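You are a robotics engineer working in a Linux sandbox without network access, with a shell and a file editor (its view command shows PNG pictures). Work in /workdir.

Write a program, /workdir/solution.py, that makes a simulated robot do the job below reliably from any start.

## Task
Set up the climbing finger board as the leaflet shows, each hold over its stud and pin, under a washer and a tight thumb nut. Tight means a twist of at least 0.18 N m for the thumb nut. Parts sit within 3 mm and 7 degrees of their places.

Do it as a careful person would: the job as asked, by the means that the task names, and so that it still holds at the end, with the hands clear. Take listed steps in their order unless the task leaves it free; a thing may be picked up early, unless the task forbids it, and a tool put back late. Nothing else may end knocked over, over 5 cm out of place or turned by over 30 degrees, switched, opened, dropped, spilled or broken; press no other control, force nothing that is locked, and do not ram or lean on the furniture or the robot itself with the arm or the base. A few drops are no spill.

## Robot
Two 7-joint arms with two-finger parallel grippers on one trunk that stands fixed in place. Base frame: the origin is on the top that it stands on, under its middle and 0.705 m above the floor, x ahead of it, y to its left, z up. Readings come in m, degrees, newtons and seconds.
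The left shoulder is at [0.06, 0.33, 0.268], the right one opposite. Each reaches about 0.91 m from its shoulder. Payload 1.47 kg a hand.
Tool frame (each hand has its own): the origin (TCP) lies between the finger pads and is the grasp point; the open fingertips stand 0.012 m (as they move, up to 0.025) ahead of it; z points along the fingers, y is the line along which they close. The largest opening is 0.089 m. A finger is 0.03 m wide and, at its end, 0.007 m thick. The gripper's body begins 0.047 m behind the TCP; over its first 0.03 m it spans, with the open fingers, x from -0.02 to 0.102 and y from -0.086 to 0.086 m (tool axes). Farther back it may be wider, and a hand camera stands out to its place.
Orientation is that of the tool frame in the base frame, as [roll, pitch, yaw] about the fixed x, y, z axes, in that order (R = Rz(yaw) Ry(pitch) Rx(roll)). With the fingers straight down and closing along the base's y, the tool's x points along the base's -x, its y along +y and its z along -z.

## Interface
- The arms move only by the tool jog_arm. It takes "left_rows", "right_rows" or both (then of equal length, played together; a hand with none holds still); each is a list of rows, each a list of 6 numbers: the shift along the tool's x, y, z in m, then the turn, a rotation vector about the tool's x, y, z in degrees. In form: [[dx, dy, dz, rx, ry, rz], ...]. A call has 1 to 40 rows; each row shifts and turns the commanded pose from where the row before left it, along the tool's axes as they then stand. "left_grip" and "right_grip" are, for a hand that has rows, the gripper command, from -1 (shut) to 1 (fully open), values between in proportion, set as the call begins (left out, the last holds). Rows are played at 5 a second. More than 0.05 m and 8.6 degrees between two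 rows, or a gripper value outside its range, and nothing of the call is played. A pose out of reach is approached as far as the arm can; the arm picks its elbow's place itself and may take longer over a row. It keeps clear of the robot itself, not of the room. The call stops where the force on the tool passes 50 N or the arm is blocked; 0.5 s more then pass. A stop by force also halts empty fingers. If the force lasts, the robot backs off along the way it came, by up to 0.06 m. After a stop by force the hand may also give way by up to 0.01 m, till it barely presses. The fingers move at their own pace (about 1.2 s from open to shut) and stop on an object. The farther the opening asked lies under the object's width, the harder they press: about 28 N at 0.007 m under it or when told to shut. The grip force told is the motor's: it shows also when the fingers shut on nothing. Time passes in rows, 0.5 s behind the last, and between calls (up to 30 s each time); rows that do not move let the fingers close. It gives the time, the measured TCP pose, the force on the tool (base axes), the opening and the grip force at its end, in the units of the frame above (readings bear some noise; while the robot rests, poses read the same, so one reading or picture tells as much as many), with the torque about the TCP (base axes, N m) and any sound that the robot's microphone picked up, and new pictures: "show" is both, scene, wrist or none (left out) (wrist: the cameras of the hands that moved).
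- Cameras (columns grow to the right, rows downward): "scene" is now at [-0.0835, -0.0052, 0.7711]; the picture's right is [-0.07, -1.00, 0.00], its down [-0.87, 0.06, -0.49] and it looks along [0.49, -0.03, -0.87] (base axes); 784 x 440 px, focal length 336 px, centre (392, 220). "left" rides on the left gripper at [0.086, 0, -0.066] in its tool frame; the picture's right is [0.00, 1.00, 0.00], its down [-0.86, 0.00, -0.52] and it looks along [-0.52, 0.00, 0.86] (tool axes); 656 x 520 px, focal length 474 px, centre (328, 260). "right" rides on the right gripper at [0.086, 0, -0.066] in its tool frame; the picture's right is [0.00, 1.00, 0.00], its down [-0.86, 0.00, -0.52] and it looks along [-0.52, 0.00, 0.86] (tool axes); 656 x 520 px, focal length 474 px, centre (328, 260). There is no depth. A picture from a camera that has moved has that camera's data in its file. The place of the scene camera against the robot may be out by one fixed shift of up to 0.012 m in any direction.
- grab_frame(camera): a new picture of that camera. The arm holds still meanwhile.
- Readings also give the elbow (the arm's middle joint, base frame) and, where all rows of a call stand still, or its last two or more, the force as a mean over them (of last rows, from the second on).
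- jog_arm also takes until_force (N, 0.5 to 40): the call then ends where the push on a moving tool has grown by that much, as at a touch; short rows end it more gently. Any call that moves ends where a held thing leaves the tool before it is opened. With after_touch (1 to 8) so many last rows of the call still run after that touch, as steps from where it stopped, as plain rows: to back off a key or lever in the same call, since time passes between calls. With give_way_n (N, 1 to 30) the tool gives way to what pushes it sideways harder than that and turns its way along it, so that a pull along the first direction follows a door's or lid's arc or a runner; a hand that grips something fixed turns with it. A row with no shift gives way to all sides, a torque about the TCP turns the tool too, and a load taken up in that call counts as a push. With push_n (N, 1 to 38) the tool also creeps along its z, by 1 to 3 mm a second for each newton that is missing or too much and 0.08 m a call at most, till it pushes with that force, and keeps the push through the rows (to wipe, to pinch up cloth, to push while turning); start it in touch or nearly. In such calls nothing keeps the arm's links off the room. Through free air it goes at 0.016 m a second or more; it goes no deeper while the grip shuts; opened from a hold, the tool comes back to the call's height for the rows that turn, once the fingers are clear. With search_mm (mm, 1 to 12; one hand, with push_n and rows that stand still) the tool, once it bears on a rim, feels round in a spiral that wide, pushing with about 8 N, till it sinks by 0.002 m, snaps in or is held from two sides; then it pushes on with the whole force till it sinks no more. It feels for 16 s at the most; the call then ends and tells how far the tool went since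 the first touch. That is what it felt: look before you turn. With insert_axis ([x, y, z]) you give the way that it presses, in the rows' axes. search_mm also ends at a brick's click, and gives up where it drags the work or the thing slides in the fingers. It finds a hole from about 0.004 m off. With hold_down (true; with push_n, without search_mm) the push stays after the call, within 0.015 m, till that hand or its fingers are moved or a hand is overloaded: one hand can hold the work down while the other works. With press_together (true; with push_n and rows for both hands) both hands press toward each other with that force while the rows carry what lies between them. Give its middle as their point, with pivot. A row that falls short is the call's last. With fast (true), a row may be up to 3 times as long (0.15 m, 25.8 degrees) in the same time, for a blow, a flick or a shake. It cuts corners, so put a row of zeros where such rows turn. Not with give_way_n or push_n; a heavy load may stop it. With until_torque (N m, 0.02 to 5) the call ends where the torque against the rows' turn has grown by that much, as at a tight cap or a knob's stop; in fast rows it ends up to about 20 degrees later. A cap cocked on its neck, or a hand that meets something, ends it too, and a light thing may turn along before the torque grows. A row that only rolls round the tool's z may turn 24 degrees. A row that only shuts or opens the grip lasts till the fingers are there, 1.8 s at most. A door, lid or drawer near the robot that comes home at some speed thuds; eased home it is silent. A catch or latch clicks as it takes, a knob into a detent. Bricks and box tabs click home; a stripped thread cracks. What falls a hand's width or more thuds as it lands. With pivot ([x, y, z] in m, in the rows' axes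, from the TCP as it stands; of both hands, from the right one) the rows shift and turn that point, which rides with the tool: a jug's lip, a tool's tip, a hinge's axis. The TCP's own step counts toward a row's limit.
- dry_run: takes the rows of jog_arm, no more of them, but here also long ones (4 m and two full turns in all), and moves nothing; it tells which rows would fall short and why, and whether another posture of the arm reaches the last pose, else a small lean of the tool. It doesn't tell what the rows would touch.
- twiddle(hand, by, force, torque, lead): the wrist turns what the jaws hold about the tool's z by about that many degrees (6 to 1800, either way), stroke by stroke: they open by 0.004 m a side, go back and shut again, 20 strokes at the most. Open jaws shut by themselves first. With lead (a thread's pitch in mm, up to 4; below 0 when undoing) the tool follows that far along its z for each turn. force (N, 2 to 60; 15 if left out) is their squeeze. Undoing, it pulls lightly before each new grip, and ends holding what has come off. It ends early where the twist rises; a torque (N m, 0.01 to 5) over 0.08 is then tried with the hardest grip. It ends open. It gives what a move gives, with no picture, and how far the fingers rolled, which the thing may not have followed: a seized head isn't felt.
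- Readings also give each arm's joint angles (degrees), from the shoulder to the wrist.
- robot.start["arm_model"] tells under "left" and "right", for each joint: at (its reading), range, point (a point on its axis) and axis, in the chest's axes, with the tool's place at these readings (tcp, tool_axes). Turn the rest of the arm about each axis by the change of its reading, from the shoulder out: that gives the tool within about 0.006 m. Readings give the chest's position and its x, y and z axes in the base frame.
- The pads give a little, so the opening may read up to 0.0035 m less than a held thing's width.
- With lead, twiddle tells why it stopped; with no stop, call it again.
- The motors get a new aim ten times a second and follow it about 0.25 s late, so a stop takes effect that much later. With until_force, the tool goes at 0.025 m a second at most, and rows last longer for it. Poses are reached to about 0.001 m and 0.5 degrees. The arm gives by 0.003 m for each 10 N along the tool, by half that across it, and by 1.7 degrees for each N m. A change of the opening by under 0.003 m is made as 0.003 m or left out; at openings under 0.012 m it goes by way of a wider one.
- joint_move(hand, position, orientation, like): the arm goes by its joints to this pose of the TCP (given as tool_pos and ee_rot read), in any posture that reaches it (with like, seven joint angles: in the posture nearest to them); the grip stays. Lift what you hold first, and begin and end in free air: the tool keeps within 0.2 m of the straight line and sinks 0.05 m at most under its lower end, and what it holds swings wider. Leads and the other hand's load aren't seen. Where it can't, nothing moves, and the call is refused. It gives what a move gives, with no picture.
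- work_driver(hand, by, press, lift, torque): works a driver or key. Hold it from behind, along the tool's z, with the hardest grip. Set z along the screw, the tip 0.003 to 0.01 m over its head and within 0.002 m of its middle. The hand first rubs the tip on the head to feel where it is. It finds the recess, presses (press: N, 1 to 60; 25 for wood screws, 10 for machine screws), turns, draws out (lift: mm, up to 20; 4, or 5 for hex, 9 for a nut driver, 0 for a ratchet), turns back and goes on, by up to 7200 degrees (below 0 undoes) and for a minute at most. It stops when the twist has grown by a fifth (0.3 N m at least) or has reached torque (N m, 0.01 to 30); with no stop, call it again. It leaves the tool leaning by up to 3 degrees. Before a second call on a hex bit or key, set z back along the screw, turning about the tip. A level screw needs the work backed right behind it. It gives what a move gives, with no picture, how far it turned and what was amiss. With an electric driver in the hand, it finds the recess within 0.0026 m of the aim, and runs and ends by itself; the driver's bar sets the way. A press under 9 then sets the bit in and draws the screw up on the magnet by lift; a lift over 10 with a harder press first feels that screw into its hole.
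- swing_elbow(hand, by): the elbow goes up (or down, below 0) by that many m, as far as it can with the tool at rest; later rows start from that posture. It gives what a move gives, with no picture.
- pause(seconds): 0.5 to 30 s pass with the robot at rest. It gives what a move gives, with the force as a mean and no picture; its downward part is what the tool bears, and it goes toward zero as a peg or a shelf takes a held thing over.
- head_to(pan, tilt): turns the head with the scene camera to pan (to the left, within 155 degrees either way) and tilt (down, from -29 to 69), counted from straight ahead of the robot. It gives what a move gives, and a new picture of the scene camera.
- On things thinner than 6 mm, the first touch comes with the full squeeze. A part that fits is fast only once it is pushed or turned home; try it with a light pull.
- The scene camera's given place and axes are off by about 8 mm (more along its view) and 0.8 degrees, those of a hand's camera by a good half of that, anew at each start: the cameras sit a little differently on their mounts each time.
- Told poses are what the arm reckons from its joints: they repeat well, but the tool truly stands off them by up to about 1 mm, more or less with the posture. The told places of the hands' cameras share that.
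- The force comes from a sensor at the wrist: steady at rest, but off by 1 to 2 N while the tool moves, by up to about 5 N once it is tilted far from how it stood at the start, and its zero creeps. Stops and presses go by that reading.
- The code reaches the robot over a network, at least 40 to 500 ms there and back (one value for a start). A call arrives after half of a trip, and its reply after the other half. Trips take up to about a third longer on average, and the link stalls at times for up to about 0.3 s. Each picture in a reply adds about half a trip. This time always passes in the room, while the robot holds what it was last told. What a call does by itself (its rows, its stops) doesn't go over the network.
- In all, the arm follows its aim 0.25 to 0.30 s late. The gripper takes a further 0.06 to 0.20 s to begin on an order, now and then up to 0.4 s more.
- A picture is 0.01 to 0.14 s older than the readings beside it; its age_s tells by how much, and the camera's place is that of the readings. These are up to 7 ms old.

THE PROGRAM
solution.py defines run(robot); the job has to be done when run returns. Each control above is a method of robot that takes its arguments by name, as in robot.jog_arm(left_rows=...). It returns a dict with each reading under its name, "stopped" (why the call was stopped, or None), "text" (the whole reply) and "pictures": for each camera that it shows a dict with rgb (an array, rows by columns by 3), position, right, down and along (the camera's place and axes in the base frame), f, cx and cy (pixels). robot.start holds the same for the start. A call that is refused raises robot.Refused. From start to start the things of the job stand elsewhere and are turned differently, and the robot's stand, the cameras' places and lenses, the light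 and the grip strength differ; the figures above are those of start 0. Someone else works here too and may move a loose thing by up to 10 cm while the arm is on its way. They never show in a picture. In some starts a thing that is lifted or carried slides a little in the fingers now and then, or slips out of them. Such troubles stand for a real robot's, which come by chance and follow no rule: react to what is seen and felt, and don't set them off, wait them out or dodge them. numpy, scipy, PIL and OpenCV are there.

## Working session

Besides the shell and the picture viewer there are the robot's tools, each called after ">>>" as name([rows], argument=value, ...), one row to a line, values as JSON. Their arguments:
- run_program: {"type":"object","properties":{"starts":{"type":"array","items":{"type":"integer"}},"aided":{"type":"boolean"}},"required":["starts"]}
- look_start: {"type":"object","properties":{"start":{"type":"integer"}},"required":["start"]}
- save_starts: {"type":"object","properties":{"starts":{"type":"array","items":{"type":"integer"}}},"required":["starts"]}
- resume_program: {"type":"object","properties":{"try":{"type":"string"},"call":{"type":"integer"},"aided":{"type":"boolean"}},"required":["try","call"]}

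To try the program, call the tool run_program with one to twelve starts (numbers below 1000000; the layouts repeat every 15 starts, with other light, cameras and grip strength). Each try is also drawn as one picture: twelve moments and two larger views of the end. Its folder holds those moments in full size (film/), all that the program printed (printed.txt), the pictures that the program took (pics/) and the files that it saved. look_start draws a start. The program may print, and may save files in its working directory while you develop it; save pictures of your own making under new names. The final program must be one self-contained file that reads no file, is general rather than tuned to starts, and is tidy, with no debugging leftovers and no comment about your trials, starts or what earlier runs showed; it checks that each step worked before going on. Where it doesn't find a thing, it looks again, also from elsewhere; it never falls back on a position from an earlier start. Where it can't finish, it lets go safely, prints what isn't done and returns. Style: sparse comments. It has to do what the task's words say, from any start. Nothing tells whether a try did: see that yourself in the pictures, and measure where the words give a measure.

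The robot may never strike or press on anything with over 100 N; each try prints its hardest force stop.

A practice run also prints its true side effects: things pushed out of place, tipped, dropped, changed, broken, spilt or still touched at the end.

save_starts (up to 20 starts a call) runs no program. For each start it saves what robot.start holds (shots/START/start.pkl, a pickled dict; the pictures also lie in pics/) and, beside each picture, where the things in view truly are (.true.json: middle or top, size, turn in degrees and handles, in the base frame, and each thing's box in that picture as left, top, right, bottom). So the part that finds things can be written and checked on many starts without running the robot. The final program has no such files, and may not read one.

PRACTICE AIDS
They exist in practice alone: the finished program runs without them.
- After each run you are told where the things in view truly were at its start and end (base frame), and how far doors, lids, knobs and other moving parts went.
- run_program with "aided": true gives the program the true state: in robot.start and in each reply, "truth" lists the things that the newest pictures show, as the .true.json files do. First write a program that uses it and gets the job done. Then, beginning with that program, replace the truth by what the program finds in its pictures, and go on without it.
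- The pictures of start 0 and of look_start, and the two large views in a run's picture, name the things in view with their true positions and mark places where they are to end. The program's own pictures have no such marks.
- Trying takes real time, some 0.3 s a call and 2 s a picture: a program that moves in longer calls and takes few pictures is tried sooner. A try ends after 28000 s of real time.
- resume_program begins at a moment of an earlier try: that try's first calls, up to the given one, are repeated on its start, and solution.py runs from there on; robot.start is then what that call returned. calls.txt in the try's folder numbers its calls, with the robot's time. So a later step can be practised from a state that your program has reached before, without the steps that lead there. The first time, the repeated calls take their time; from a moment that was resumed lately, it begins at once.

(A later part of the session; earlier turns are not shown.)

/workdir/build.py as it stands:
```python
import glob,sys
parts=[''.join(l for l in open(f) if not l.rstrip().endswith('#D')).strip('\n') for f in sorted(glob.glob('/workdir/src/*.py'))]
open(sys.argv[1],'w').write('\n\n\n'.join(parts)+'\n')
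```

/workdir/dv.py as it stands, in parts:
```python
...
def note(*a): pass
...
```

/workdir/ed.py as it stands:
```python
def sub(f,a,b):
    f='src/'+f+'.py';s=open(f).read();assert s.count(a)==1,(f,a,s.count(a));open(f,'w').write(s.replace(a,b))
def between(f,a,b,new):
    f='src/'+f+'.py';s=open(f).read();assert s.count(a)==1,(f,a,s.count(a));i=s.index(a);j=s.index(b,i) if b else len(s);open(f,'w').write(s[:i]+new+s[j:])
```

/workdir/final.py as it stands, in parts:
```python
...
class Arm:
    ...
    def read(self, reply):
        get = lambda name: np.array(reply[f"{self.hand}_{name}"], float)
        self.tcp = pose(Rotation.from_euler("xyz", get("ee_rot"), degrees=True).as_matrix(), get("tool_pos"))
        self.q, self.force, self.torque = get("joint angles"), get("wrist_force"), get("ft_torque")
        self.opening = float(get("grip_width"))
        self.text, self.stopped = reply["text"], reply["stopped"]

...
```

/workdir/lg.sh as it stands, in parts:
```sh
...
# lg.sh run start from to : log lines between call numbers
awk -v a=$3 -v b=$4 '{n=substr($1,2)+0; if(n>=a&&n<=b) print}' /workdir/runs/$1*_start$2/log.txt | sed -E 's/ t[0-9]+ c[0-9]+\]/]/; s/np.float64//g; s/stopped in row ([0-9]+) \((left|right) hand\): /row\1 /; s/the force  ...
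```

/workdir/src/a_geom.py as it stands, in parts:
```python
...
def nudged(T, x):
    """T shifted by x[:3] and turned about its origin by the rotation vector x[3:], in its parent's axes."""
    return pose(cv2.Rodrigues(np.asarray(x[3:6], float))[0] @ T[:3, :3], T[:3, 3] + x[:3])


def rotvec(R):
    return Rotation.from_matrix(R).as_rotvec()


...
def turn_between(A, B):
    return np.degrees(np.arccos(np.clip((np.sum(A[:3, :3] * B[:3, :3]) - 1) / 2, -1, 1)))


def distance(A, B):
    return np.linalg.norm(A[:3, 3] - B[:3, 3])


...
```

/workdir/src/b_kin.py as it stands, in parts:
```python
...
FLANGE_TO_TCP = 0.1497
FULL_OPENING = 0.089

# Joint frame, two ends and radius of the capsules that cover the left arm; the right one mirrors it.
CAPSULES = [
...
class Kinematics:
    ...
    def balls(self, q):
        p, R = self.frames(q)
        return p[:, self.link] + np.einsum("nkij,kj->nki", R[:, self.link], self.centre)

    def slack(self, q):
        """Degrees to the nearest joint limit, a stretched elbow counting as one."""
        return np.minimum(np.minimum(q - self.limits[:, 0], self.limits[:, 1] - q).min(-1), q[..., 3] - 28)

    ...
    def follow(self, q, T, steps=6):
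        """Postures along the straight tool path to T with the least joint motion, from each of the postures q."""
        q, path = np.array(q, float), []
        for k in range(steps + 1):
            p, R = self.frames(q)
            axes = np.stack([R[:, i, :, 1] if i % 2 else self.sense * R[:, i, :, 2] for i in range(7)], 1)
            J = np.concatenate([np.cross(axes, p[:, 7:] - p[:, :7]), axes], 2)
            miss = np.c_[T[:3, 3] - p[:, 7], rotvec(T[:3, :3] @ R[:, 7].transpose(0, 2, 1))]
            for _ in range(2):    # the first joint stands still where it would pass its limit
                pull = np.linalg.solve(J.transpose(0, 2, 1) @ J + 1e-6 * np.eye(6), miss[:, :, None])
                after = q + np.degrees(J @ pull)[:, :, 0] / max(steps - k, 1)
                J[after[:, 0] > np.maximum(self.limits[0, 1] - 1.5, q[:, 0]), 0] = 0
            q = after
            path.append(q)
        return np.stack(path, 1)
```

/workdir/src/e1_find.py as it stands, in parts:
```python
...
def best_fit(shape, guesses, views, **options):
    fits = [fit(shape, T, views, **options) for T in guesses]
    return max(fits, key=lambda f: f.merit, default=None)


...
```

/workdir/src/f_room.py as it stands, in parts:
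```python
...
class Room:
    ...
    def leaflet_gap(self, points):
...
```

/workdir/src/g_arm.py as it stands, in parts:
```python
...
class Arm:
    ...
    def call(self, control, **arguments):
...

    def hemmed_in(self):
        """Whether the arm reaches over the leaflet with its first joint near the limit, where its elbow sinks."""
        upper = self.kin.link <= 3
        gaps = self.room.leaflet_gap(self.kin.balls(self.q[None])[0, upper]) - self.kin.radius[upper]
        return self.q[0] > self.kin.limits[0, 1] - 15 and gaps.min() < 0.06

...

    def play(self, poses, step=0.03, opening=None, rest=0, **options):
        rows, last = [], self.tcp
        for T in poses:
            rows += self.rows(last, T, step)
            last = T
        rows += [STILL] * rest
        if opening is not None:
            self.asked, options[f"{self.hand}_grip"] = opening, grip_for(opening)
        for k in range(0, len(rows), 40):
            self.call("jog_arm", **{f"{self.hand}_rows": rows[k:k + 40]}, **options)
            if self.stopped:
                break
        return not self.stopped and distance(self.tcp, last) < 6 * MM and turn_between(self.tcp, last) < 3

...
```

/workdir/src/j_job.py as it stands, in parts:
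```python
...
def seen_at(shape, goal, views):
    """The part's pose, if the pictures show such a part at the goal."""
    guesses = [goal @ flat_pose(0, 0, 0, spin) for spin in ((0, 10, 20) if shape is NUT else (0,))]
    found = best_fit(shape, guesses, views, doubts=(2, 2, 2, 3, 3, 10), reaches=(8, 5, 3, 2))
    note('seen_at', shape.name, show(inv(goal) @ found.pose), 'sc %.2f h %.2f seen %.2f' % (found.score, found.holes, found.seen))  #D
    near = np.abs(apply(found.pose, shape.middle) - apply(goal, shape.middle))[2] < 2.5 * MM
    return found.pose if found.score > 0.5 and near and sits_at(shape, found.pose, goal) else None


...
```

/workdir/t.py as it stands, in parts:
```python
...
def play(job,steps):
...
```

```bash
cd /workdir && python - <<'EOF'
from ed import *
between('g_arm','    def hemmed_in(self):','    def play(self','''    def elbow_gap(self, T):
        """How far the upper arm and the elbow would stay from the leaflet after a straight move to T."""
        kin = self.kin
        upper, q = np.isin(kin.link, (2, 3)), kin.follow(self.q[None], T)[:, -1]
        return (self.room.leaflet_gap(kin.balls(q)[0, upper]) - kin.radius[upper]).min()

    def jog(self, *poses, **options):
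        """Straight moves through the poses. Returns whether they ran to their end."""
        if poses and min(map(self.elbow_gap, [self.tcp, *poses])) < 0.05:
            return all(self.creep(T, **options) for T in poses)
        return self.play(poses, **options)

    def creep(self, T, step=0.03, **options):
        """Goes to T one row at a time, as the elbow may sink onto the leaflet in a call with more."""
        count = int(max(distance(self.tcp, T) / min(2.5 * step, 0.012), turn_between(self.tcp, T) / 5)) + 1
        for left in range(count, 0, -1):
            way = np.r_[T[:3, 3] - self.tcp[:3, 3], rotvec(T[:3, :3] @ self.tcp[:3, :3].T)]
            goal = nudged(self.tcp, way / left)
            if self.elbow_gap(goal) < 0.03 and self.kin.slack(self.q) > LIMIT_SLACK:
                self.call("swing_elbow", hand=self.hand, by=0.03)
            if self.elbow_gap(goal) < min(2 * MM, self.elbow_gap(self.tcp)):
                self.stopped = "its elbow would touch the leaflet"
                return False
            if not self.play([goal], **options):
                return False
            note('hemmed', self.q, 'gap %.1f' % (self.elbow_gap(self.tcp) * 1e3), 'z %.1f' % (self.tcp[2, 3] * 1e3))  #D
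        return True

''')
sub('b_kin','self.limits[0, 1] - 1.5, q[:, 0])','self.limits[0, 1] - LIMIT_SLACK, q[:, 0])')
sub('b_kin','FULL_OPENING = 0.089\n','FULL_OPENING = 0.089\nLIMIT_SLACK = 2.3    # degrees; swinging the elbow brings a joint no nearer to its limit for sure\n')
sub('j_job','doubts=(2, 2, 2, 3, 3, 10), reaches=(8, 5, 3, 2))','doubts=(2, 2, 2, tilt, tilt, 10), reaches=(8, 5, 3, 2))')
sub('j_job','''    found = best_fit(shape, guesses, views, doubts=(2, 2, 2, tilt''','''    tilt = 0.5 if shape in RUNGS.values() else 3
    found = best_fit(shape, guesses, views, doubts=(2, 2, 2, tilt''')
EOF
(python t.py 0 2 4 5 6 7 8 9 > o1.txt 2>&1 &  python t.py 1 3 10 11 12 13 14 > o2.txt 2>&1; wait); cat o1.txt o2.txt
```

```text
0 darR 2.3 | palR 4.7 5s | redR 1.4 | bluR 7.0 s20/20 2s | yelR 4.8 s10/10 5s | greR 1.8 | wL 2.0 | wL 2.3 | wL 3.2 s10/10 | wL 3.8 s20/20 | nL 1.8 s6/20 screw0.5 | nL 0.7 screw0.6 | nL 0.9 screw0.5 | nL 8.6 s36/67 screw0.6 | pL 0.7 | pL 0.5 | pL 6.5 s51/40 27
2 darR 1.5 | palR 3.1 s10/10 2s | redR 1.5 | bluR 4.3 | yelR 4.2 s20/20 6s | greR 0.5 | wL 2.0 | wL 2.2 | wL 3.1 s10/10 | wL 3.8 s20/20 | nL 0.5 screw0.6 | nL 1.2 screw0.5 | nL 4.1 s19/30 screw0.6 | nL 10.0 s26/67 3s screw0.5 | pL 0.7 | pL 0.5 | pL 0.4 26
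4 darR 1.4 | palR 1.9 | redR 1.4 | bluR 4.2 w5 | yelR 3.9 s10/10 7s | greR 1.1 | wL 1.9 | wL 2.2 | wL 3.1 s10/10 | wL 3.8 s20/20 | nL 0.6 screw0.5 | nL 1.3 screw0.6 | nL 4.8 s27/40 screw0.5 | ASIDE[25. -7.  2.] nL 6.0 s27/20 5s | nR 3.4 s23/67 screw1.0 | pL 0.7 | pL 0.5 | pL 0.4 28
5 darR 1.4 | palR 2.2 s10/10 | redR 1.1 | bluR 4.3 s20/20 | yelR 4.0 s20/20 9s | greR 1.5 | wL 2.0 | wL 2.2 | wL 3.1 s10/10 | wL 3.8 s20/20 | nL 1.4 screw0.6 | nL 0.7 screw0.5 | nL 3.4 s16/30 screw0.6 | nL 10.4 s50/50 2s screw0.5 | pL 0.7 | pL 0.5 | pL 0.4 24
6 darR 2.3 | palR 5.4 8s | redR 0.9 | bluR 1.2 | yelR 3.7 s20/20 5s | greR 1.0 s12/0 | wL 2.2 | wL 2.1 | wL 3.1 s10/10 | wL 5.8 s40/40 4s | nL 0.5 screw0.5 | nL 0.6 screw0.6 | nL 1.0 screw0.5 | nL 5.8 s17/67 screw0.6 | pL 0.7 | pL 0.7 | pL 1.6 s10/10 30
7 darR 3.8 s30/30 | palR 2.0 | redR 1.1 | bluR 2.3 | yelR 3.8 s10/10 10s | greR 0.8 | wL 1.9 | wL 2.1 | wL 3.1 s10/10 | wL 3.6 s20/20 | nL 0.5 screw0.5 | nL 2.2 s15/0 screw0.6 | nL 2.9 s2/50 screw0.5 | nL 8.0 s26/67 screw0.5 | pL 0.7 | pL 0.5 | pL 3.9 s39/50 3s 28
8 darR 1.4 | palR 3.3 s10/10 2s | redR 1.5 | bluR 3.3 | yelR 4.1 s20/20 8s | greR 0.6 | wL 2.0 | wL 2.1 | wL 3.0 s10/10 | wL 3.8 s20/20 | nL 0.6 screw0.6 | nL 0.9 screw0.5 | nL 0.8 screw0.6 | nL 3.6 s15/30 screw0.5 | pL 0.8 | pL 2.3 s15/50 | pL 3.5 s39/50 25
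9 darR 3.0 | palR 5.6 9s | redR 1.6 | bluR 2.1 | yelR 3.8 s10/10 7s | greR 1.1 | wL 2.0 | wL 2.1 | wL 3.0 s10/10 | wL 3.6 s20/20 | nL 0.7 screw0.7 | nL 0.8 screw0.5 | nL 1.0 screw0.6 | nL 4.0 s10/60 screw0.5 | pL 0.7 | pL 2.1 s12/40 | pL 1.0 30
1 darR 1.4 | palR 4.6 5s | redR 1.4 | bluR 4.3 | yelR 3.9 s10/10 8s | greR 0.9 | wL 2.0 | wL 2.2 | wL 3.3 s10/10 | ASIDE[16. -8.  1.] pL 2.4 s10/10 14s | wL 4.0 s20/20 | nL 0.5 screw0.6 | nL 0.8 screw0.5 | nL 1.0 screw0.5 | nL 0.9 screw0.5 | pR 1.4 | pL 0.8 | pL 3.5 s60/30 41
3 darR 1.4 | palR 4.7 7s | redR 1.3 | bluR 2.2 | yelR 4.0 s10/10 5s | greR 1.5 s13/0 | wL 2.0 | wL 2.3 | wL 3.2 s10/10 | wL 4.3 s20/20 3s | nL 1.0 screw0.6 | nL 0.7 screw0.5 | nL 1.0 screw0.6 | nL 2.9 s14/0 screw0.5 | pL 0.6 | pL 0.7 | pL 1.3 s20/20 28
10 darR 1.9 | palR 4.3 s30/30 2s | redR 1.6 | bluR 4.9 s9/0 2s !!NOWAY0 | yelR 5.4 7s w4 rt2 | greR 0.9 | wL 2.2 | wL 2.7 s10/10 | wL 3.4 s20/20 | wL 3.8 s30/30 | nL 0.6 screw0.5 | nL 0.7 screw0.6 | nL 0.8 screw0.5 | nL 1.0 screw0.5 | pL 0.7 | pL 0.5 | pL 0.9 s10/10 29
11 darR 2.1 | palR 2.7 | redR 1.3 | bluR 2.5 w4 | yelR 4.1 s20/20 6s | greR 1.2 | wL 2.2 | wL 2.1 | wL 3.1 s10/10 | wL 3.8 s20/20 | nL 0.8 screw0.5 | nL 0.7 screw0.5 | nL 0.9 screw0.5 | nL 4.7 s30/30 2s screw0.5 | pL 0.8 | pL 0.5 | pL 0.3 23
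12 darR 2.8 | palR 3.6 4s | redR 1.4 | bluR 2.3 s15/0 | yelR 3.8 s10/10 7s | greR 1.0 | wL 2.0 | wL 2.1 | wL 2.8 s10/10 | wL 3.7 s20/20 | nL 0.6 screw0.5 | nL 0.8 screw0.6 | nL 0.9 screw0.5 | nL 3.8 s16/30 screw0.6 | pL 0.7 | pL 0.5 | pL 0.9 s10/10 26
13 darR 1.4 | palR 5.3 8s w4 | redR 1.3 | bluR 1.7 | greR 1.4 | wL 2.0 | wL 2.2 | wL 3.2 s10/10 | wL 4.1 s20/20 | nL 2.1 s7/20 screw0.5 | nL 0.7 screw0.6 | nL 1.3 screw0.5 | nL 1.4 screw0.5 | pL 0.8 | pL 4.3 s39/50 24
14 darR 3.3 s10/10 | palR 5.7 9s w5 | redR 1.5 | bluR 2.4 | yelR 4.2 s20/20 10s | greR 0.7 | wL 1.9 | wL 2.1 | wL 3.1 s10/10 | wL 4.3 s30/30 2s | nL 0.6 screw0.6 | nL 0.9 screw0.5 | nL 2.3 s6/10 screw0.6 | nL 1.0 screw0.5 | pL 0.8 | pL 1.6 s20/20 | pL 2.4 s20/20 35
```

```bash
cd /workdir && grep -E "SLIP" -A1 runs/01[2-9]*/log.txt runs/022*/log.txt | sed -E 's/runs.//; s/log.txt//; s/ t[0-9]+ c[0-9]+//; s/stopped in row//; s/the commanded pose is now the measured one//' | grep -v "^--" | cut -c1-200; ls -d runs/01[2-9]* runs/022* | wc -l; grep -E "TROUBLE" runs/01[6-9]*/log.txt runs/022*/log.txt | sed -E 's/runs.//; s/log.txt//; s/ t[0-9]+ c[0-9]+//' | cut -c1-130 | awk '{k=$1; sub(/:.*/,"",k); $1="";$2=""; c[k $0]++} END{for(x in c) print x, c[x]}' | sort
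```

```text
016_start21/:[1242 p319] SLIP jog_arm  11 (left hand): the held thing left the tool;  0.018 p[329.1 -1.4 123.4] r[179.5 0.4 123.3]
016_start21/-[1242 p319] TROUBLE the thumb nut slipped out of the fingers
016_start24/:[111 p37] SLIP jog_arm  1 (right hand): the held thing left the tool;  0.0136 p[161.1 -54.4 122.6] r[-179.8 1.6 44.5]
016_start24/-[111 p37] RECOVER the pale rung slipped out of the fingers
018_start30/:[91 p33] SLIP jog_arm  4 (right hand): the held thing left the tool;  0.0137 p[36.8 -117.0 120.6] r[180.0 0.2 -134.3]
018_start30/-[91 p33] TROUBLE the pale rung slipped out of the fingers
022_start47/:[631 p116] SLIP jog_arm  3 (left hand): the held thing left the tool;  0.0148 p[527.0 351.3 164.0] r[-179.8 0.0 89.5]
022_start47/-[631 p116] TROUBLE the peg slipped out of the fingers
47
016_start15/  TROUBLE joint_move was refused: it found no way there; nothing moved 13
016_start15/  TROUBLE the dark rung is not where it was 1
016_start16/  TROUBLE the thumb nut does not go home 1
016_start16/  TROUBLE the thumb nut has come off its stud 1
016_start16/  TROUBLE the thumb nut is not where it was 1
016_start16/  TROUBLE the washer is not where it was 1
016_start17/  TROUBLE the thumb nut does not go home 12
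016_start17/  TROUBLE the washer does not go home 1
016_start18/  TROUBLE the peg does not go home 3
016_start18/  TROUBLE the thumb nut does not go home 2
016_start19/  TROUBLE joint_move was refused: it found no way there; nothing moved 1
016_start19/  TROUBLE the left arm fell short: None 1
016_start19/  TROUBLE the left arm fell short: stopped in row 10 (left hand): the arm was blocked (forearm on something 1
016_start19/  TROUBLE the left arm fell short: stopped in row 12 (left hand): the arm was blocked (upper arm on somethin 1
016_start19/  TROUBLE the left arm fell short: stopped in row 14 (left hand): the arm was blocked (forearm on something 1
016_start19/  TROUBLE the thumb nut does not go home 1
016_start19/  TROUBLE the thumb nut has come off its stud 1
016_start19/  TROUBLE the thumb nut is not where it was 4
016_start20/  TROUBLE joint_move was refused: it found no way there; nothing moved 1
016_start20/  TROUBLE the thumb nut does not go home 1
016_start20/  TROUBLE the thumb nut is not where it was 1
016_start20/  TROUBLE the washer does not go home 1
016_start21/  TROUBLE the dark rung does not go home 1
016_start21/  TROUBLE the left arm fell short: None 2
016_start21/  TROUBLE the left arm fell short: stopped in row 13 (left hand): the arm was blocked (forearm on something o 1
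016_start21/  TROUBLE the left arm fell short: stopped in row 7 (left hand): the arm was blocked (forearm on something ou 1
016_start21/  TROUBLE the peg does not go home 11
016_start21/  TROUBLE the thumb nut does not go home 2
016_start21/  TROUBLE the thumb nut slipped out of the fingers 1
016_start22/  TROUBLE the thumb nut is not where it was 12
016_start22/  TROUBLE the washer does not go home 1
016_start23/  TROUBLE the washer is not where it was 1
016_start24/  TROUBLE the pale rung does not go home 1
016_start24/  TROUBLE the washer is not where it was 1
018_start26/  TROUBLE the thumb nut does not go home 1
018_start27/  TROUBLE the washer does not go home 1
018_start28/  TROUBLE the left arm fell short: stopped in row 34 (left hand): the force on the tool passed its limit at 1
018_start28/  TROUBLE the thumb nut is not where it was 1
018_start28/  TROUBLE the washer does not go home 1
018_start29/  TROUBLE the washer is not where it was 1
018_start30/  TROUBLE no free way for the right arm 1
018_start30/  TROUBLE no posture of the left arm reaches [ 0.19 -0.29 0.12] 1
018_start30/  TROUBLE the pale rung slipped out of the fingers 1
018_start34/  TROUBLE the washer does not go home 1
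018_start35/  TROUBLE the left arm fell short: stopped in row 3 (left hand): the arm was blocked (forearm on something ou 1
018_start35/  TROUBLE the right arm left its way: None 1
018_start35/  TROUBLE the thumb nut is not where it was 1
018_start35/  TROUBLE the washer is not where it was 1
018_start37/  TROUBLE the dark rung is not where it was 1
022_start45/  TROUBLE the peg is not where it was 1
022_start47/  TROUBLE the peg slipped out of the fingers 1
022_start50/  TROUBLE the left arm fell short: stopped in row 7 (left hand): the arm was blocked (forearm on something o 1
```

```bash
cd /workdir && python build.py final.py && awk 'length>120{print FILENAME":"FNR": "length}' final.py; python -m pyflakes final.py 2>&1 | head; python - <<'EOF'
import ast,re
s=open('/workdir/final.py').read();t=ast.parse(s)
names=set()
for n in ast.walk(t):
    if isinstance(n,(ast.FunctionDef,ast.ClassDef)): names.add(n.name)
    if isinstance(n,ast.Name) and isinstance(n.ctx,ast.Store): names.add(n.id)
    if isinstance(n,ast.Attribute) and isinstance(n.ctx,ast.Store): names.add(n.attr)
    if isinstance(n,ast.arg): names.add(n.arg)
for n in sorted(names):
    if len(re.findall(r'\b'+n+r'\b',s))<2: print('once',n)
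EOF
awk 'length>120' final.py; grep -n "self.text" final.py; grep -c "#" final.py
```

```text
final.py:1155: 122
final.py:1393: 124
final.py:1472: 122
final.py:1646: 122
final.py:1954: 122
python3.13: No module named pyflakes
once FLAT
once PIN_TOP
once WIDE_REACHES
once __post_init__
once run
                lowest = np.minimum(lowest, p[:, 7, 2] + (R[:, 7, 2] @ apply(self.grip, self.load.shape.points).T).min(1))
        margin = apply(leaflet @ LEAFLET_FACE, [(side * x, y, 0) for x in (0.19, 0.2) for y in np.arange(0.01, 0.25, 0.01)])
        for reach, bearing, slant, roll in ((0.26, 0, 0, -90), (0.22, -90, 35, -90), (0.22, 0, 35, 0), (0.24, 90, 20, 90),
        return pose(self.axes @ turn(1, lean), self.centre) @ pose(p=(-aside * MM, 0, depth * MM - tip_reach(self.width)))
                plan = Planner(self.room, plan.arm, plan.part).aside(righting_tilts(shape), limit=plan.cost - 2.5) or plan
1061:        self.text, self.stopped = reply["text"], reply["stopped"]
40
```

```bash
cd /workdir && for s in 40 47 52 50; do echo == $s; grep -E "\] (feel|left -?[0-9]|aimed|in hand|STEP)" runs/022_start$s/log.txt | sed -E 's/ t[0-9]+ c[0-9]+//; s/ +/ /g' | awk '/STEP/{if(f) printf "%s", buf; buf=""; f=0} /feel/{f=1} {buf=buf $0 "\n"} END{if(f) printf "%s", buf}' | cut -c1-120; done
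```

```text
== 40
[129 p43] STEP 3
[147 p46] in hand blue hold [-0.23 -0.03 -0.03] [-0.64 -0.01 0.43] sc 0.92 h 0.98 seen 0.69 open 47.9
[148 p46] aimed p[-0.3 0.2 -0.1] r[-0.0 0.3 0.3]
[150 p46] left 24.7 F [-1.5 0.4 0.4] p[455.9 212.0 51.5] r[-0.2 0.4 -134.8]
[150 p46] feel [-1.3 0.8 1. ] tw 0.025 [455.94 211.96 51.47]
[151 p46] feel [-0.6 0.5 1. ] tw 0.013 [455.94 211.96 51.47]
[152 p46] feel [-0.2 0.6 0.1] tw 0.022 [455.54 211.76 49.97]
[153 p46] feel [-0.1 0.2 0.3] tw 0.021 [455.64 211.76 49.47]
[154 p46] feel [-0.3 0.2 0.1] tw 0.011 [455.74 211.86 48.37]
[155 p46] left -0.2 F [-0.4 -0.1 1. ] p[455.6 212.0 26.6] r[0.3 0.5 -134.3]
[206 p58] STEP 6
[240 p61] in hand washer [-0.19 -0. 0.18] [-0.06 0.81 -0.05] sc 0.92 h 0.87 seen 0.79 open 22.0
[242 p61] aimed p[-0.3 -0.4 0.4] r[0.1 0.3 -0.1]
[244 p61] left 10.7 F [-0.1 -0.3 0.2] p[302.3 48.7 65.2] r[0.1 0.1 0.1]
[244 p61] feel [-0.1 -0.1 0.3] tw 0.000 [302.25 48.74 65.19]
[245 p61] feel [-0.8 1. 2.8] tw 0.000 [302.22 48.76 65.19]
[246 p61] feel [-0.2 -0.3 0.1] tw 0.000 [301.35 48.94 63.89]
[247 p61] feel [-0.1 -0.3 0.2] tw 0.000 [301.35 48.94 63.99]
[248 p61] feel [-0.3 0.1 0.1] tw 0.000 [301.35 49.04 63.09]
[249 p61] feel [-0.2 0.1 0.4] tw 0.000 [301.35 48.94 61.69]
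[250 p61] left 3.7 F [0.2 0. 0.1] p[301.3 48.7 58.2] r[0.1 0.1 0.1]
[250 p61] feel [0.2 0.2 0.2] tw 0.000 [301.25 48.74 58.19]
[251 p61] feel [-0.1 0. 0.1] tw 0.000 [301.32 48.76 58.19]
[252 p61] feel [ 0. -0.1 0. ] tw 0.000 [301.15 48.94 57.09]
[253 p61] feel [-0.1 -0.1 0.2] tw 0.000 [301.05 48.94 56.19]
[254 p61] feel [-0.3 0. 0.1] tw 0.000 [301.05 48.94 55.29]
[255 p61] left 0.8 F [-0.1 -0.1 0. ] p[301.1 48.8 55.3] r[0.1 0.1 0.1]
[313 p70] STEP 8
[341 p73] in hand washer [-0.31 0.02 0.07] [0.27 0.33 0.01] sc 0.80 h 0.79 seen 0.79 open 22.0
[343 p73] aimed p[0.6 -0.0 -0.4] r[0.1 0.1 -0.1]
[345 p73] left 7.6 F [-0.5 -0.1 -0.1] p[377.8 -27.2 63.8] r[0.1 0.1 -30.0]
[345 p73] feel [-0.1 0.3 0.5] tw 0.000 [377.83 -27.2 63.79]
[346 p73] feel [-0.3 1.1 2.9] tw 0.000 [377.83 -27.2 63.89]
[347 p73] feel [-0.6 0.1 -0.1] tw 0.000 [378.23 -26.3 62.79]
[348 p73] feel [-0.9 0.2 0. ] tw 0.000 [378.23 -26.3 62.79]
[349 p73] feel [-0.1 0.3 0.1] tw 0.000 [377.13 -26.2 61.69]
[350 p73] feel [-0.1 0.2 0.2] tw 0.000 [377.23 -26.2 60.69]
[351 p73] left 0.4 F [-0.3 -0.2 -0.4] p[377.2 -25.9 56.6] r[0.1 0.1 -29.9]
[380 p82] STEP 10
[392 p85] in hand thumb nut [ 0.28 -0.15 -0.06] [-0.04 -0.32 0.43] sc 0.72 h 0.76 seen 0.71 open 28.8
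[394 p85] aimed p[-0.4 -0.4 -0.4] r[-0.4 0.0 -0.3]
[396 p85] left 4.3 F [-0.1 0. 1.1] p[301.9 49.0 64.4] r[-0.3 -0.0 -15.0]
[396 p85] feel [-0.3 0.5 0.9] tw 0.000 [301.94 48.95 64.44]
[397 p85] feel [-0.2 0.4 0. ] tw 0.000 [301.11 49.41 64.04]
[398 p85] feel [-0.7 1.4 2.8] tw 0.000 [301.2 49.48 64.04]
[399 p85] feel [-0.1 0. -0.1] tw 0.000 [300.51 50.31 62.04]
[400 p85] feel [ 0. 0.2 -0.3] tw 0.000 [300.51 50.31 62.04]
[401 p85] feel [-0.1 -0.1 -0.1] tw 0.000 [300.81 50.31 60.54]
[402 p85] left -1.1 F [ 1. -1.6 -3.1] p[300.7 50.7 59.0] r[-0.3 -0.0 -14.9]
[419 p90] STEP 11
[432 p93] in hand thumb nut [0.58 0.03 0.39] [-0.81 0.12 -0.28] sc 0.89 h 0.98 seen 0.72 open 29.2
[433 p93] aimed p[0.4 0.2 0.2] r[-0.2 -0.1 -0.1]
[435 p93] left 5.2 F [-0.2 -0.4 0.3] p[456.6 212.4 64.6] r[-0.2 -0.1 -45.2]
[435 p93] feel [-0.2 0.1 0.3] tw 0.000 [456.63 212.39 64.61]
[436 p93] feel [-1. 0.3 2.6] tw 0.000 [456.63 212.19 64.51]
[437 p93] feel [-0.3 -0.7 0.4] tw 0.000 [455.33 211.99 62.61]
[438 p93] feel [ 0.2 -0.2 0.1] tw 0.000 [455.33 211.99 62.61]
[439 p93] feel [ 0.1 0.2 -0.1] tw 0.000 [455.43 211.89 61.61]
[440 p93] left -0.8 F [ 0.4 -0.9 0.2] p[455.2 212.1 58.6] r[-0.2 0.1 -45.2]
== 47
[63 p28] STEP 0
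[77 p31] in hand dark rung [ 0.43 -0.15 0.03] [ 0.06 -0.24 0.01] sc 0.90 h 0.87 seen 0.58 open 24.0
[79 p31] aimed p[-0.7 0.2 0.3] r[-0.1 0.3 0.1]
[81 p31] left 6.3 F [ 0.6 0.6 -0.8] p[359.8 148.7 32.8] r[-0.1 -0.0 45.2]
[81 p31] feel [ 0.5 0.9 -0.5] tw -0.000 [359.81 148.67 32.76]
[82 p31] feel [ 0. 0.4 -0.1] tw -0.010 [359.51 148.67 33.26]
[83 p31] feel [-0.1 0.2 0.3] tw -0.000 [359.61 148.57 32.16]
[84 p31] feel [2.5 0.5 0.7] tw -0.040 [359.58 149.17 31.26]
[85 p31] feel [ 0.6 -0.1 0.6] tw -0.030 [359.61 148.97 30.16]
[86 p31] left -0.6 F [ 0.1 -0.8 0.7] p[359.7 149.2 25.9] r[-0.1 -0.0 45.2]
[91 p33] STEP 1
[105 p36] in hand pale rung [-0.52 -0.2 -1.22] [ 0.09 0.41 -0. ] sc 0.81 h 0.99 seen 0.68 open 24.0
[107 p36] aimed p[-0.6 -0.4 -0.6] r[-0.2 -0.0 -0.2]
[109 p36] left 10.1 F [-0.6 -0.3 -0.2] p[396.9 112.1 36.2] r[-0.1 -0.0 -135.1]
[109 p36] feel [-0.8 -0.4 0. ] tw 0.021 [396.9 112.05 36.16]
[110 p36] feel [-0.3 -0.8 0.4] tw -0.001 [396.9 112.05 36.46]
[111 p36] feel [-0.6 0. 0. ] tw 0.012 [396.7 111.95 35.26]
[112 p36] feel [ 0.1 -0.1 0.4] tw 0.009 [396.2 111.75 34.36]
[113 p36] feel [0.1 0.1 0.2] tw 0.010 [396.34 111.79 33.25]
[114 p36] left 0.6 F [ 0. -0.7 0.8] p[396.0 111.9 26.7] r[0.2 -0.2 -134.9]
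[261 p64] STEP 7
[295 p67] in hand washer [-0.24 -0.07 0.17] [ 0.02 0.82 -0.01] sc 0.93 h 0.89 seen 0.77 open 21.6
[296 p67] aimed p[0.3 0.1 0.1] r[-0.3 0.0 0.7]
[298 p67] left 10.4 F [-0.7 -0.3 0.1] p[456.9 212.0 64.6] r[-0.3 0.0 0.1]
[298 p67] feel [ 0. -0.4 0. ] tw 0.000 [456.9 211.97 64.61]
[299 p67] feel [ 0.1 -0.6 -0.1] tw 0.000 [456.92 211.91 64.71]
[300 p67] feel [0.2 0.9 1.8] tw 0.000 [456.98 211.03 64.11]
[301 p67] feel [-0.5 0.6 3.4] tw 0.000 [456.98 211.03 64.11]
[302 p67] feel [-0.1 -0.6 -0.1] tw 0.000 [456.9 211.57 62.81]
[303 p67] feel [ 0.1 -0.4 0. ] tw 0.000 [456.9 211.67 61.61]
[304 p67] left 0.6 F [-0.9 -0.5 -0.2] p[456.9 211.6 54.8] r[-0.3 0.0 0.1]
[438 p90] STEP 11
[453 p93] in hand thumb nut [0.38 0.04 0.04] [-0.15 -0.4 -0.36] sc 0.81 h 0.78 seen 0.71 open 29.2
[455 p93] aimed p[-0.6 0.1 -0.2] r[-0.1 0.3 -0.2]
[457 p93] left 4.6 F [-1.1 -0.1 -0.1] p[456.6 211.4 64.4] r[-0.0 0.2 44.3]
[457 p93] feel [-0.6 0.3 0.2] tw 0.000 [456.62 211.44 64.44]
[458 p93] feel [-1.6 0.9 2.6] tw 0.000 [456.57 211.34 64.44]
[459 p93] feel [0.1 0.5 0. ] tw 0.000 [455.52 211.54 63.44]
[460 p93] feel [0.1 0.1 0. ] tw 0.000 [455.42 211.54 62.14]
[461 p93] feel [ 0. -0.1 0. ] tw 0.000 [455.42 211.64 61.24]
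[462 p93] left -0.8 F [-0.6 -0.5 0.4] p[455.5 211.3 59.0] r[-0.0 0.2 44.3]
[480 p98] STEP 12
[522 p101] in hand thumb nut [-0.14 -0.31 0.36] [ 0.48 -0.86 -0.95] sc 0.68 h 0.39 seen 0.86 open 30.0
[524 p101] aimed p[0.4 0.3 0.2] r[-0.3 0.0 -1.1]
[526 p101] left 5.5 F [ 0.2 -1.8 -0.6] p[377.7 -26.3 65.2] r[-0.3 -0.1 -16.0]
[526 p101] feel [-0.2 0.7 -0.3] tw 0.000 [377.67 -26.32 65.2 ]
[527 p101] feel [-0.4 0.8 -0.4] tw 0.000 [377.42 -26.5 64.09]
[528 p101] feel [-0.3 0.6 -0.4] tw 0.000 [377.42 -26.5 63.99]
[529 p101] feel [ 0.3 -0.6 -0.3] tw 0.000 [377.02 -25.43 63.2 ]
[530 p101] feel [-0.2 0.3 -0.2] tw 0.000 [376.9 -25.07 61.89]
[531 p101] left 0.4 F [ 0.2 -2.2 -0.1] p[376.8 -26.0 60.2] r[0.2 0.0 -16.1]
[658 p124] STEP 15
[672 p127] in hand peg [-0.59 -0.48 -0.21] [-0.65 3.67 -0.05] sc 0.53 h 0.53 seen 0.55 open 24.8
[672 p127] in hand peg [ 0.08 -0.29 -5.9 ] [-0.42 -0.98 -0.05] sc 0.84 h 0.84 seen 0.60 open 24.8
[674 p127] aimed p[0.3 0.6 -0.5] r[-0.0 -0.4 0.2]
[676 p127] left 3.5 F [-0.8 0.2 0.6] p[440.4 10.0 9.6] r[-0.0 -0.3 0.2]
[676 p127] feel [-0.6 0.1 0.6] tw 0.000 [440.35 10.02 9.58]
[677 p127] feel [-0.9 0.7 2.9] tw 0.000 [440.45 10.02 9.58]
[678 p127] feel [0.9 0. 2.6] tw 0.000 [440.18 10.09 9.58]
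[679 p127] feel [-0.4 0.9 5.6] tw 0.000 [440.37 10.05 9.58]
[680 p127] feel [-0.6 0.8 5.4] tw 0.000 [440.3 9.94 9.58]
[681 p127] feel [ 0.7 -0.6 4.4] tw 0.000 [440.33 10.21 9.58]
[682 p127] feel [ 0.6 -0.6 4.5] tw 0.000 [440.12 10.27 9.58]
[684 p128] in hand peg [ 0.26 0.12 -0.17] [ 0.53 -0.38 -0.01] sc 0.81 h 0.81 seen 0.60 open 24.8
[686 p128] aimed p[-0.0 0.6 0.1] r[0.1 0.2 0.2]
[688 p128] left 6.3 F [0.3 0.7 0.7] p[438.8 8.2 12.3] r[0.1 0.2 0.3]
[688 p128] feel [0.3 0.3 0.5] tw 0.000 [438.84 8.17 12.32]
[689 p128] feel [-0.5 0.7 2.9] tw 0.000 [438.83 8.24 12.32]
[690 p128] feel [ 1.9 -0.7 2.8] tw 0.000 [438.77 8.14 12.12]
[691 p128] feel [0.4 0.8 5.2] tw 0.000 [438.79 8.19 11.92]
[692 p128] feel [0.4 0.7 4.8] tw 0.000 [438.89 8.19 11.82]
[693 p128] feel [0. 1. 5.7] tw 0.000 [439.08 8.46 11.52]
[695 p129] in hand peg [-0.65 0.19 -0.3 ] [ 0.24 2.46 -0.03] sc 0.84 h 0.84 seen 0.60 open 24.8
[695 p129] in hand peg [ 0.09 0.2 -1.17] [ 0.3 3.11 -0.05] sc 0.86 h 0.86 seen 0.61 open 24.8
[697 p129] aimed p[-0.1 0.4 0.4] r[-0.1 0.0 0.2]
[699 p129] left 1.5 F [-0.3 0.3 0.7] p[440.6 11.2 7.6] r[0.2 -0.1 0.2]
== 52
[64 p28] STEP 0
[78 p31] in hand dark rung [ 0.21 0. -0.08] [-0.33 -0.16 -0.51] sc 0.75 h 0.98 seen 0.46 open 24.1
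[80 p31] aimed p[0.5 -0.3 0.3] r[-0.3 -0.1 -0.0]
[82 p31] left 9.7 F [ 0. -0.4 -0.2] p[360.4 148.6 35.8] r[-0.3 -0.1 45.0]
[82 p31] feel [-0.6 -0.7 -0.3] tw 0.020 [360.39 148.61 35.77]
[83 p31] feel [-0.8 -0.4 0.2] tw -0.040 [360.29 148.51 35.87]
[84 p31] feel [-0.6 1.1 0.1] tw -0.030 [360.39 148.38 34.57]
[85 p31] feel [-0.4 0.1 0.1] tw -0.000 [360.09 147.91 33.47]
[86 p31] feel [1.4 0.4 0.2] tw 0.030 [359.63 148.05 33.47]
[87 p31] feel [ 0.6 -0.3 -0.2] tw 0.020 [359.99 148.11 32.37]
[88 p31] left -0.0 F [0.7 0.1 0.7] p[359.9 148.2 26.1] r[-0.3 -0.2 45.0]
[345 p76] STEP 9
[384 p79] in hand washer [-0.1 0.11 0.1 ] [-0.14 0.22 0.02] sc 0.91 h 0.95 seen 0.78 open 21.5
[386 p79] aimed p[-0.1 -0.2 -0.4] r[0.1 0.4 0.1]
[388 p79] left 8.6 F [-0.9 0.2 0.5] p[530.2 135.3 64.0] r[0.1 0.4 0.0]
[388 p79] feel [-0.3 0.1 0. ] tw 0.000 [530.18 135.29 64.03]
[389 p79] feel [-1.3 0.5 2.3] tw 0.000 [530.28 135.19 64.13]
[390 p79] feel [-1.1 0.9 2.5] tw 0.000 [530.28 135.19 64.03]
[391 p79] feel [-0.2 -0.3 0.2] tw 0.000 [529.03 136.09 62.83]
[392 p79] feel [ 0. -0.1 0.2] tw 0.000 [529.03 136.19 61.73]
[393 p79] feel [ 0. -0.3 0. ] tw 0.000 [529.03 136.19 61.73]
[394 p79] feel [-0.1 -0.1 0.1] tw 0.000 [529.03 136.29 60.83]
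[395 p79] left -0.3 F [-0.4 -0.1 0.6] p[529.0 135.7 55.1] r[0.1 0.3 0.0]
[401 p82] STEP 10
[413 p85] in hand thumb nut [ 0.22 0.34 -0.05] [-0.07 -0.64 -0.31] sc 0.78 h 0.83 seen 0.71 open 28.7
[414 p85] aimed p[0.3 0.0 0.4] r[0.4 -0.2 -0.5]
[416 p85] left 4.9 F [-0.5 0.7 0.9] p[300.7 48.5 63.9] r[0.5 -0.2 104.4]
[416 p85] feel [-0.2 0.9 -0.1] tw 0.000 [300.66 48.47 63.86]
[417 p85] feel [0.1 0.2 0. ] tw 0.000 [300.71 49.02 64.16]
[418 p85] feel [-0.5 -0.1 -0.1] tw 0.000 [300.36 48.87 63.06]
[419 p85] feel [-0.2 0.3 -0.6] tw 0.000 [300.16 49.07 61.96]
[420 p85] feel [ 0. 0.5 -0.9] tw 0.000 [300.21 49.07 60.75]
[421 p85] left 0.0 F [-0.5 0.5 0.6] p[300.0 49.4 59.0] r[0.4 -0.2 104.4]
[511 p106] STEP 13
[558 p109] in hand thumb nut [-0.26 0.18 0.06] [-1.07 -4.05 -0.86] sc 0.87 h 0.80 seen 0.69 open 28.7
[560 p109] aimed p[0.9 0.8 0.7] r[-0.1 -0.1 -0.7]
[562 p109] left 6.5 F [-0.6 0.6 -0.2] p[529.3 136.2 65.9] r[-0.1 -0.1 14.1]
[562 p109] feel [-0.4 0.8 -0.2] tw 0.000 [529.26 136.19 65.9 ]
[563 p109] feel [-1.6 -0.7 1.6] tw 0.000 [528.86 136.84 65.3 ]
[564 p109] feel [-0.6 -0.9 0.2] tw 0.000 [528.86 136.82 64.6 ]
[565 p109] feel [-0.1 0.4 -0.4] tw 0.000 [528.66 136.03 63.8 ]
[566 p109] feel [-0.2 0.1 -0.1] tw 0.000 [528.76 136.13 63. ]
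[567 p109] left 1.2 F [0. 0.5 0.1] p[528.7 136.2 60.5] r[0.0 -0.2 14.1]
== 50
[416 p90] STEP 11
[429 p93] in hand thumb nut [ 0.36 -0.02 -0.04] [ 0.15 -0.09 0.01] sc 0.87 h 0.84 seen 0.71 open 29.2
[431 p93] aimed p[0.2 0.7 0.3] r[-0.0 0.4 -0.2]
[433 p93] left 3.4 F [-0.2 0.3 0.4] p[456.2 211.9 63.4] r[-0.0 0.3 -75.1]
[433 p93] feel [ 0.1 0.2 -0.2] tw 0.000 [456.18 211.95 63.39]
[434 p93] feel [-0.9 -2.1 0.3] tw 0.000 [456.03 212.16 63.49]
[435 p93] feel [-0.2 -0.7 0.4] tw 0.000 [455.96 212.2 62.59]
[436 p93] feel [-0.1 0. -0.1] tw 0.000 [455.96 211.3 61.49]
[437 p93] feel [-0.1 0.1 0. ] tw 0.000 [455.96 211.2 60.49]
[438 p93] left -0.7 F [-0.8 0.1 0.9] p[455.7 211.3 59.3] r[-0.0 0.3 -75.1]
[564 p119] STEP 14
[577 p122] in hand peg [-0.03 0.01 0.23] [ 0.2 0.09 -0.02] sc 0.95 h 0.95 seen 0.56 open 24.8
[579 p122] aimed p[0.4 0.3 0.3] r[0.4 -0.1 -0.8]
[581 p122] left 15.7 F [-1.3 -0.8 1.7] p[439.2 70.2 21.5] r[0.2 0.0 -0.5]
[581 p122] feel [-0.4 -0.1 0.4] tw 0.000 [439.23 70.16 21.51]
[582 p122] feel [-1.3 0.3 3. ] tw 0.000 [439.23 70.06 21.61]
[583 p122] feel [-0.1 -0.1 0.1] tw 0.000 [438.43 70.06 20.21]
[584 p122] feel [-0.3 -0.1 0.2] tw 0.000 [438.43 70.06 19.11]
[585 p122] feel [-0.1 0. 0.1] tw 0.000 [438.53 70.06 19.11]
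[586 p122] feel [-0.2 -0.2 0. ] tw 0.000 [438.33 70.06 18.11]
[587 p122] left -1.1 F [-1.7 -0.1 4. ] p[438.7 70.0 4.7] r[0.2 0.0 -0.5]
[616 p129] STEP 16
[629 p132] in hand peg [ 0.13 -0.07 0.28] [-0.2 -0.08 -0.01] sc 0.98 h 0.98 seen 0.55 open 24.8
[630 p132] aimed p[0.3 0.1 0.4] r[0.2 -0.3 0.2]
[632 p132] left 15.8 F [-1.5 -0.4 1.6] p[500.3 64.8 21.9] r[0.2 -0.2 -0.0]
[632 p132] feel [-0.4 0.6 0.5] tw 0.000 [500.3 64.76 21.89]
[633 p132] feel [-0.6 1. 2.7] tw 0.000 [500.46 64.66 21.89]
[634 p132] feel [-0.1 0. -0.1] tw 0.000 [500.26 65.76 20.09]
[635 p132] feel [-0.1 -0.1 0. ] tw 0.000 [500.06 65.66 18.99]
[636 p132] left -1.8 F [-1. -0.7 2.1] p[500.2 65.5 4.3] r[0.1 -0.3 -0.0]
```

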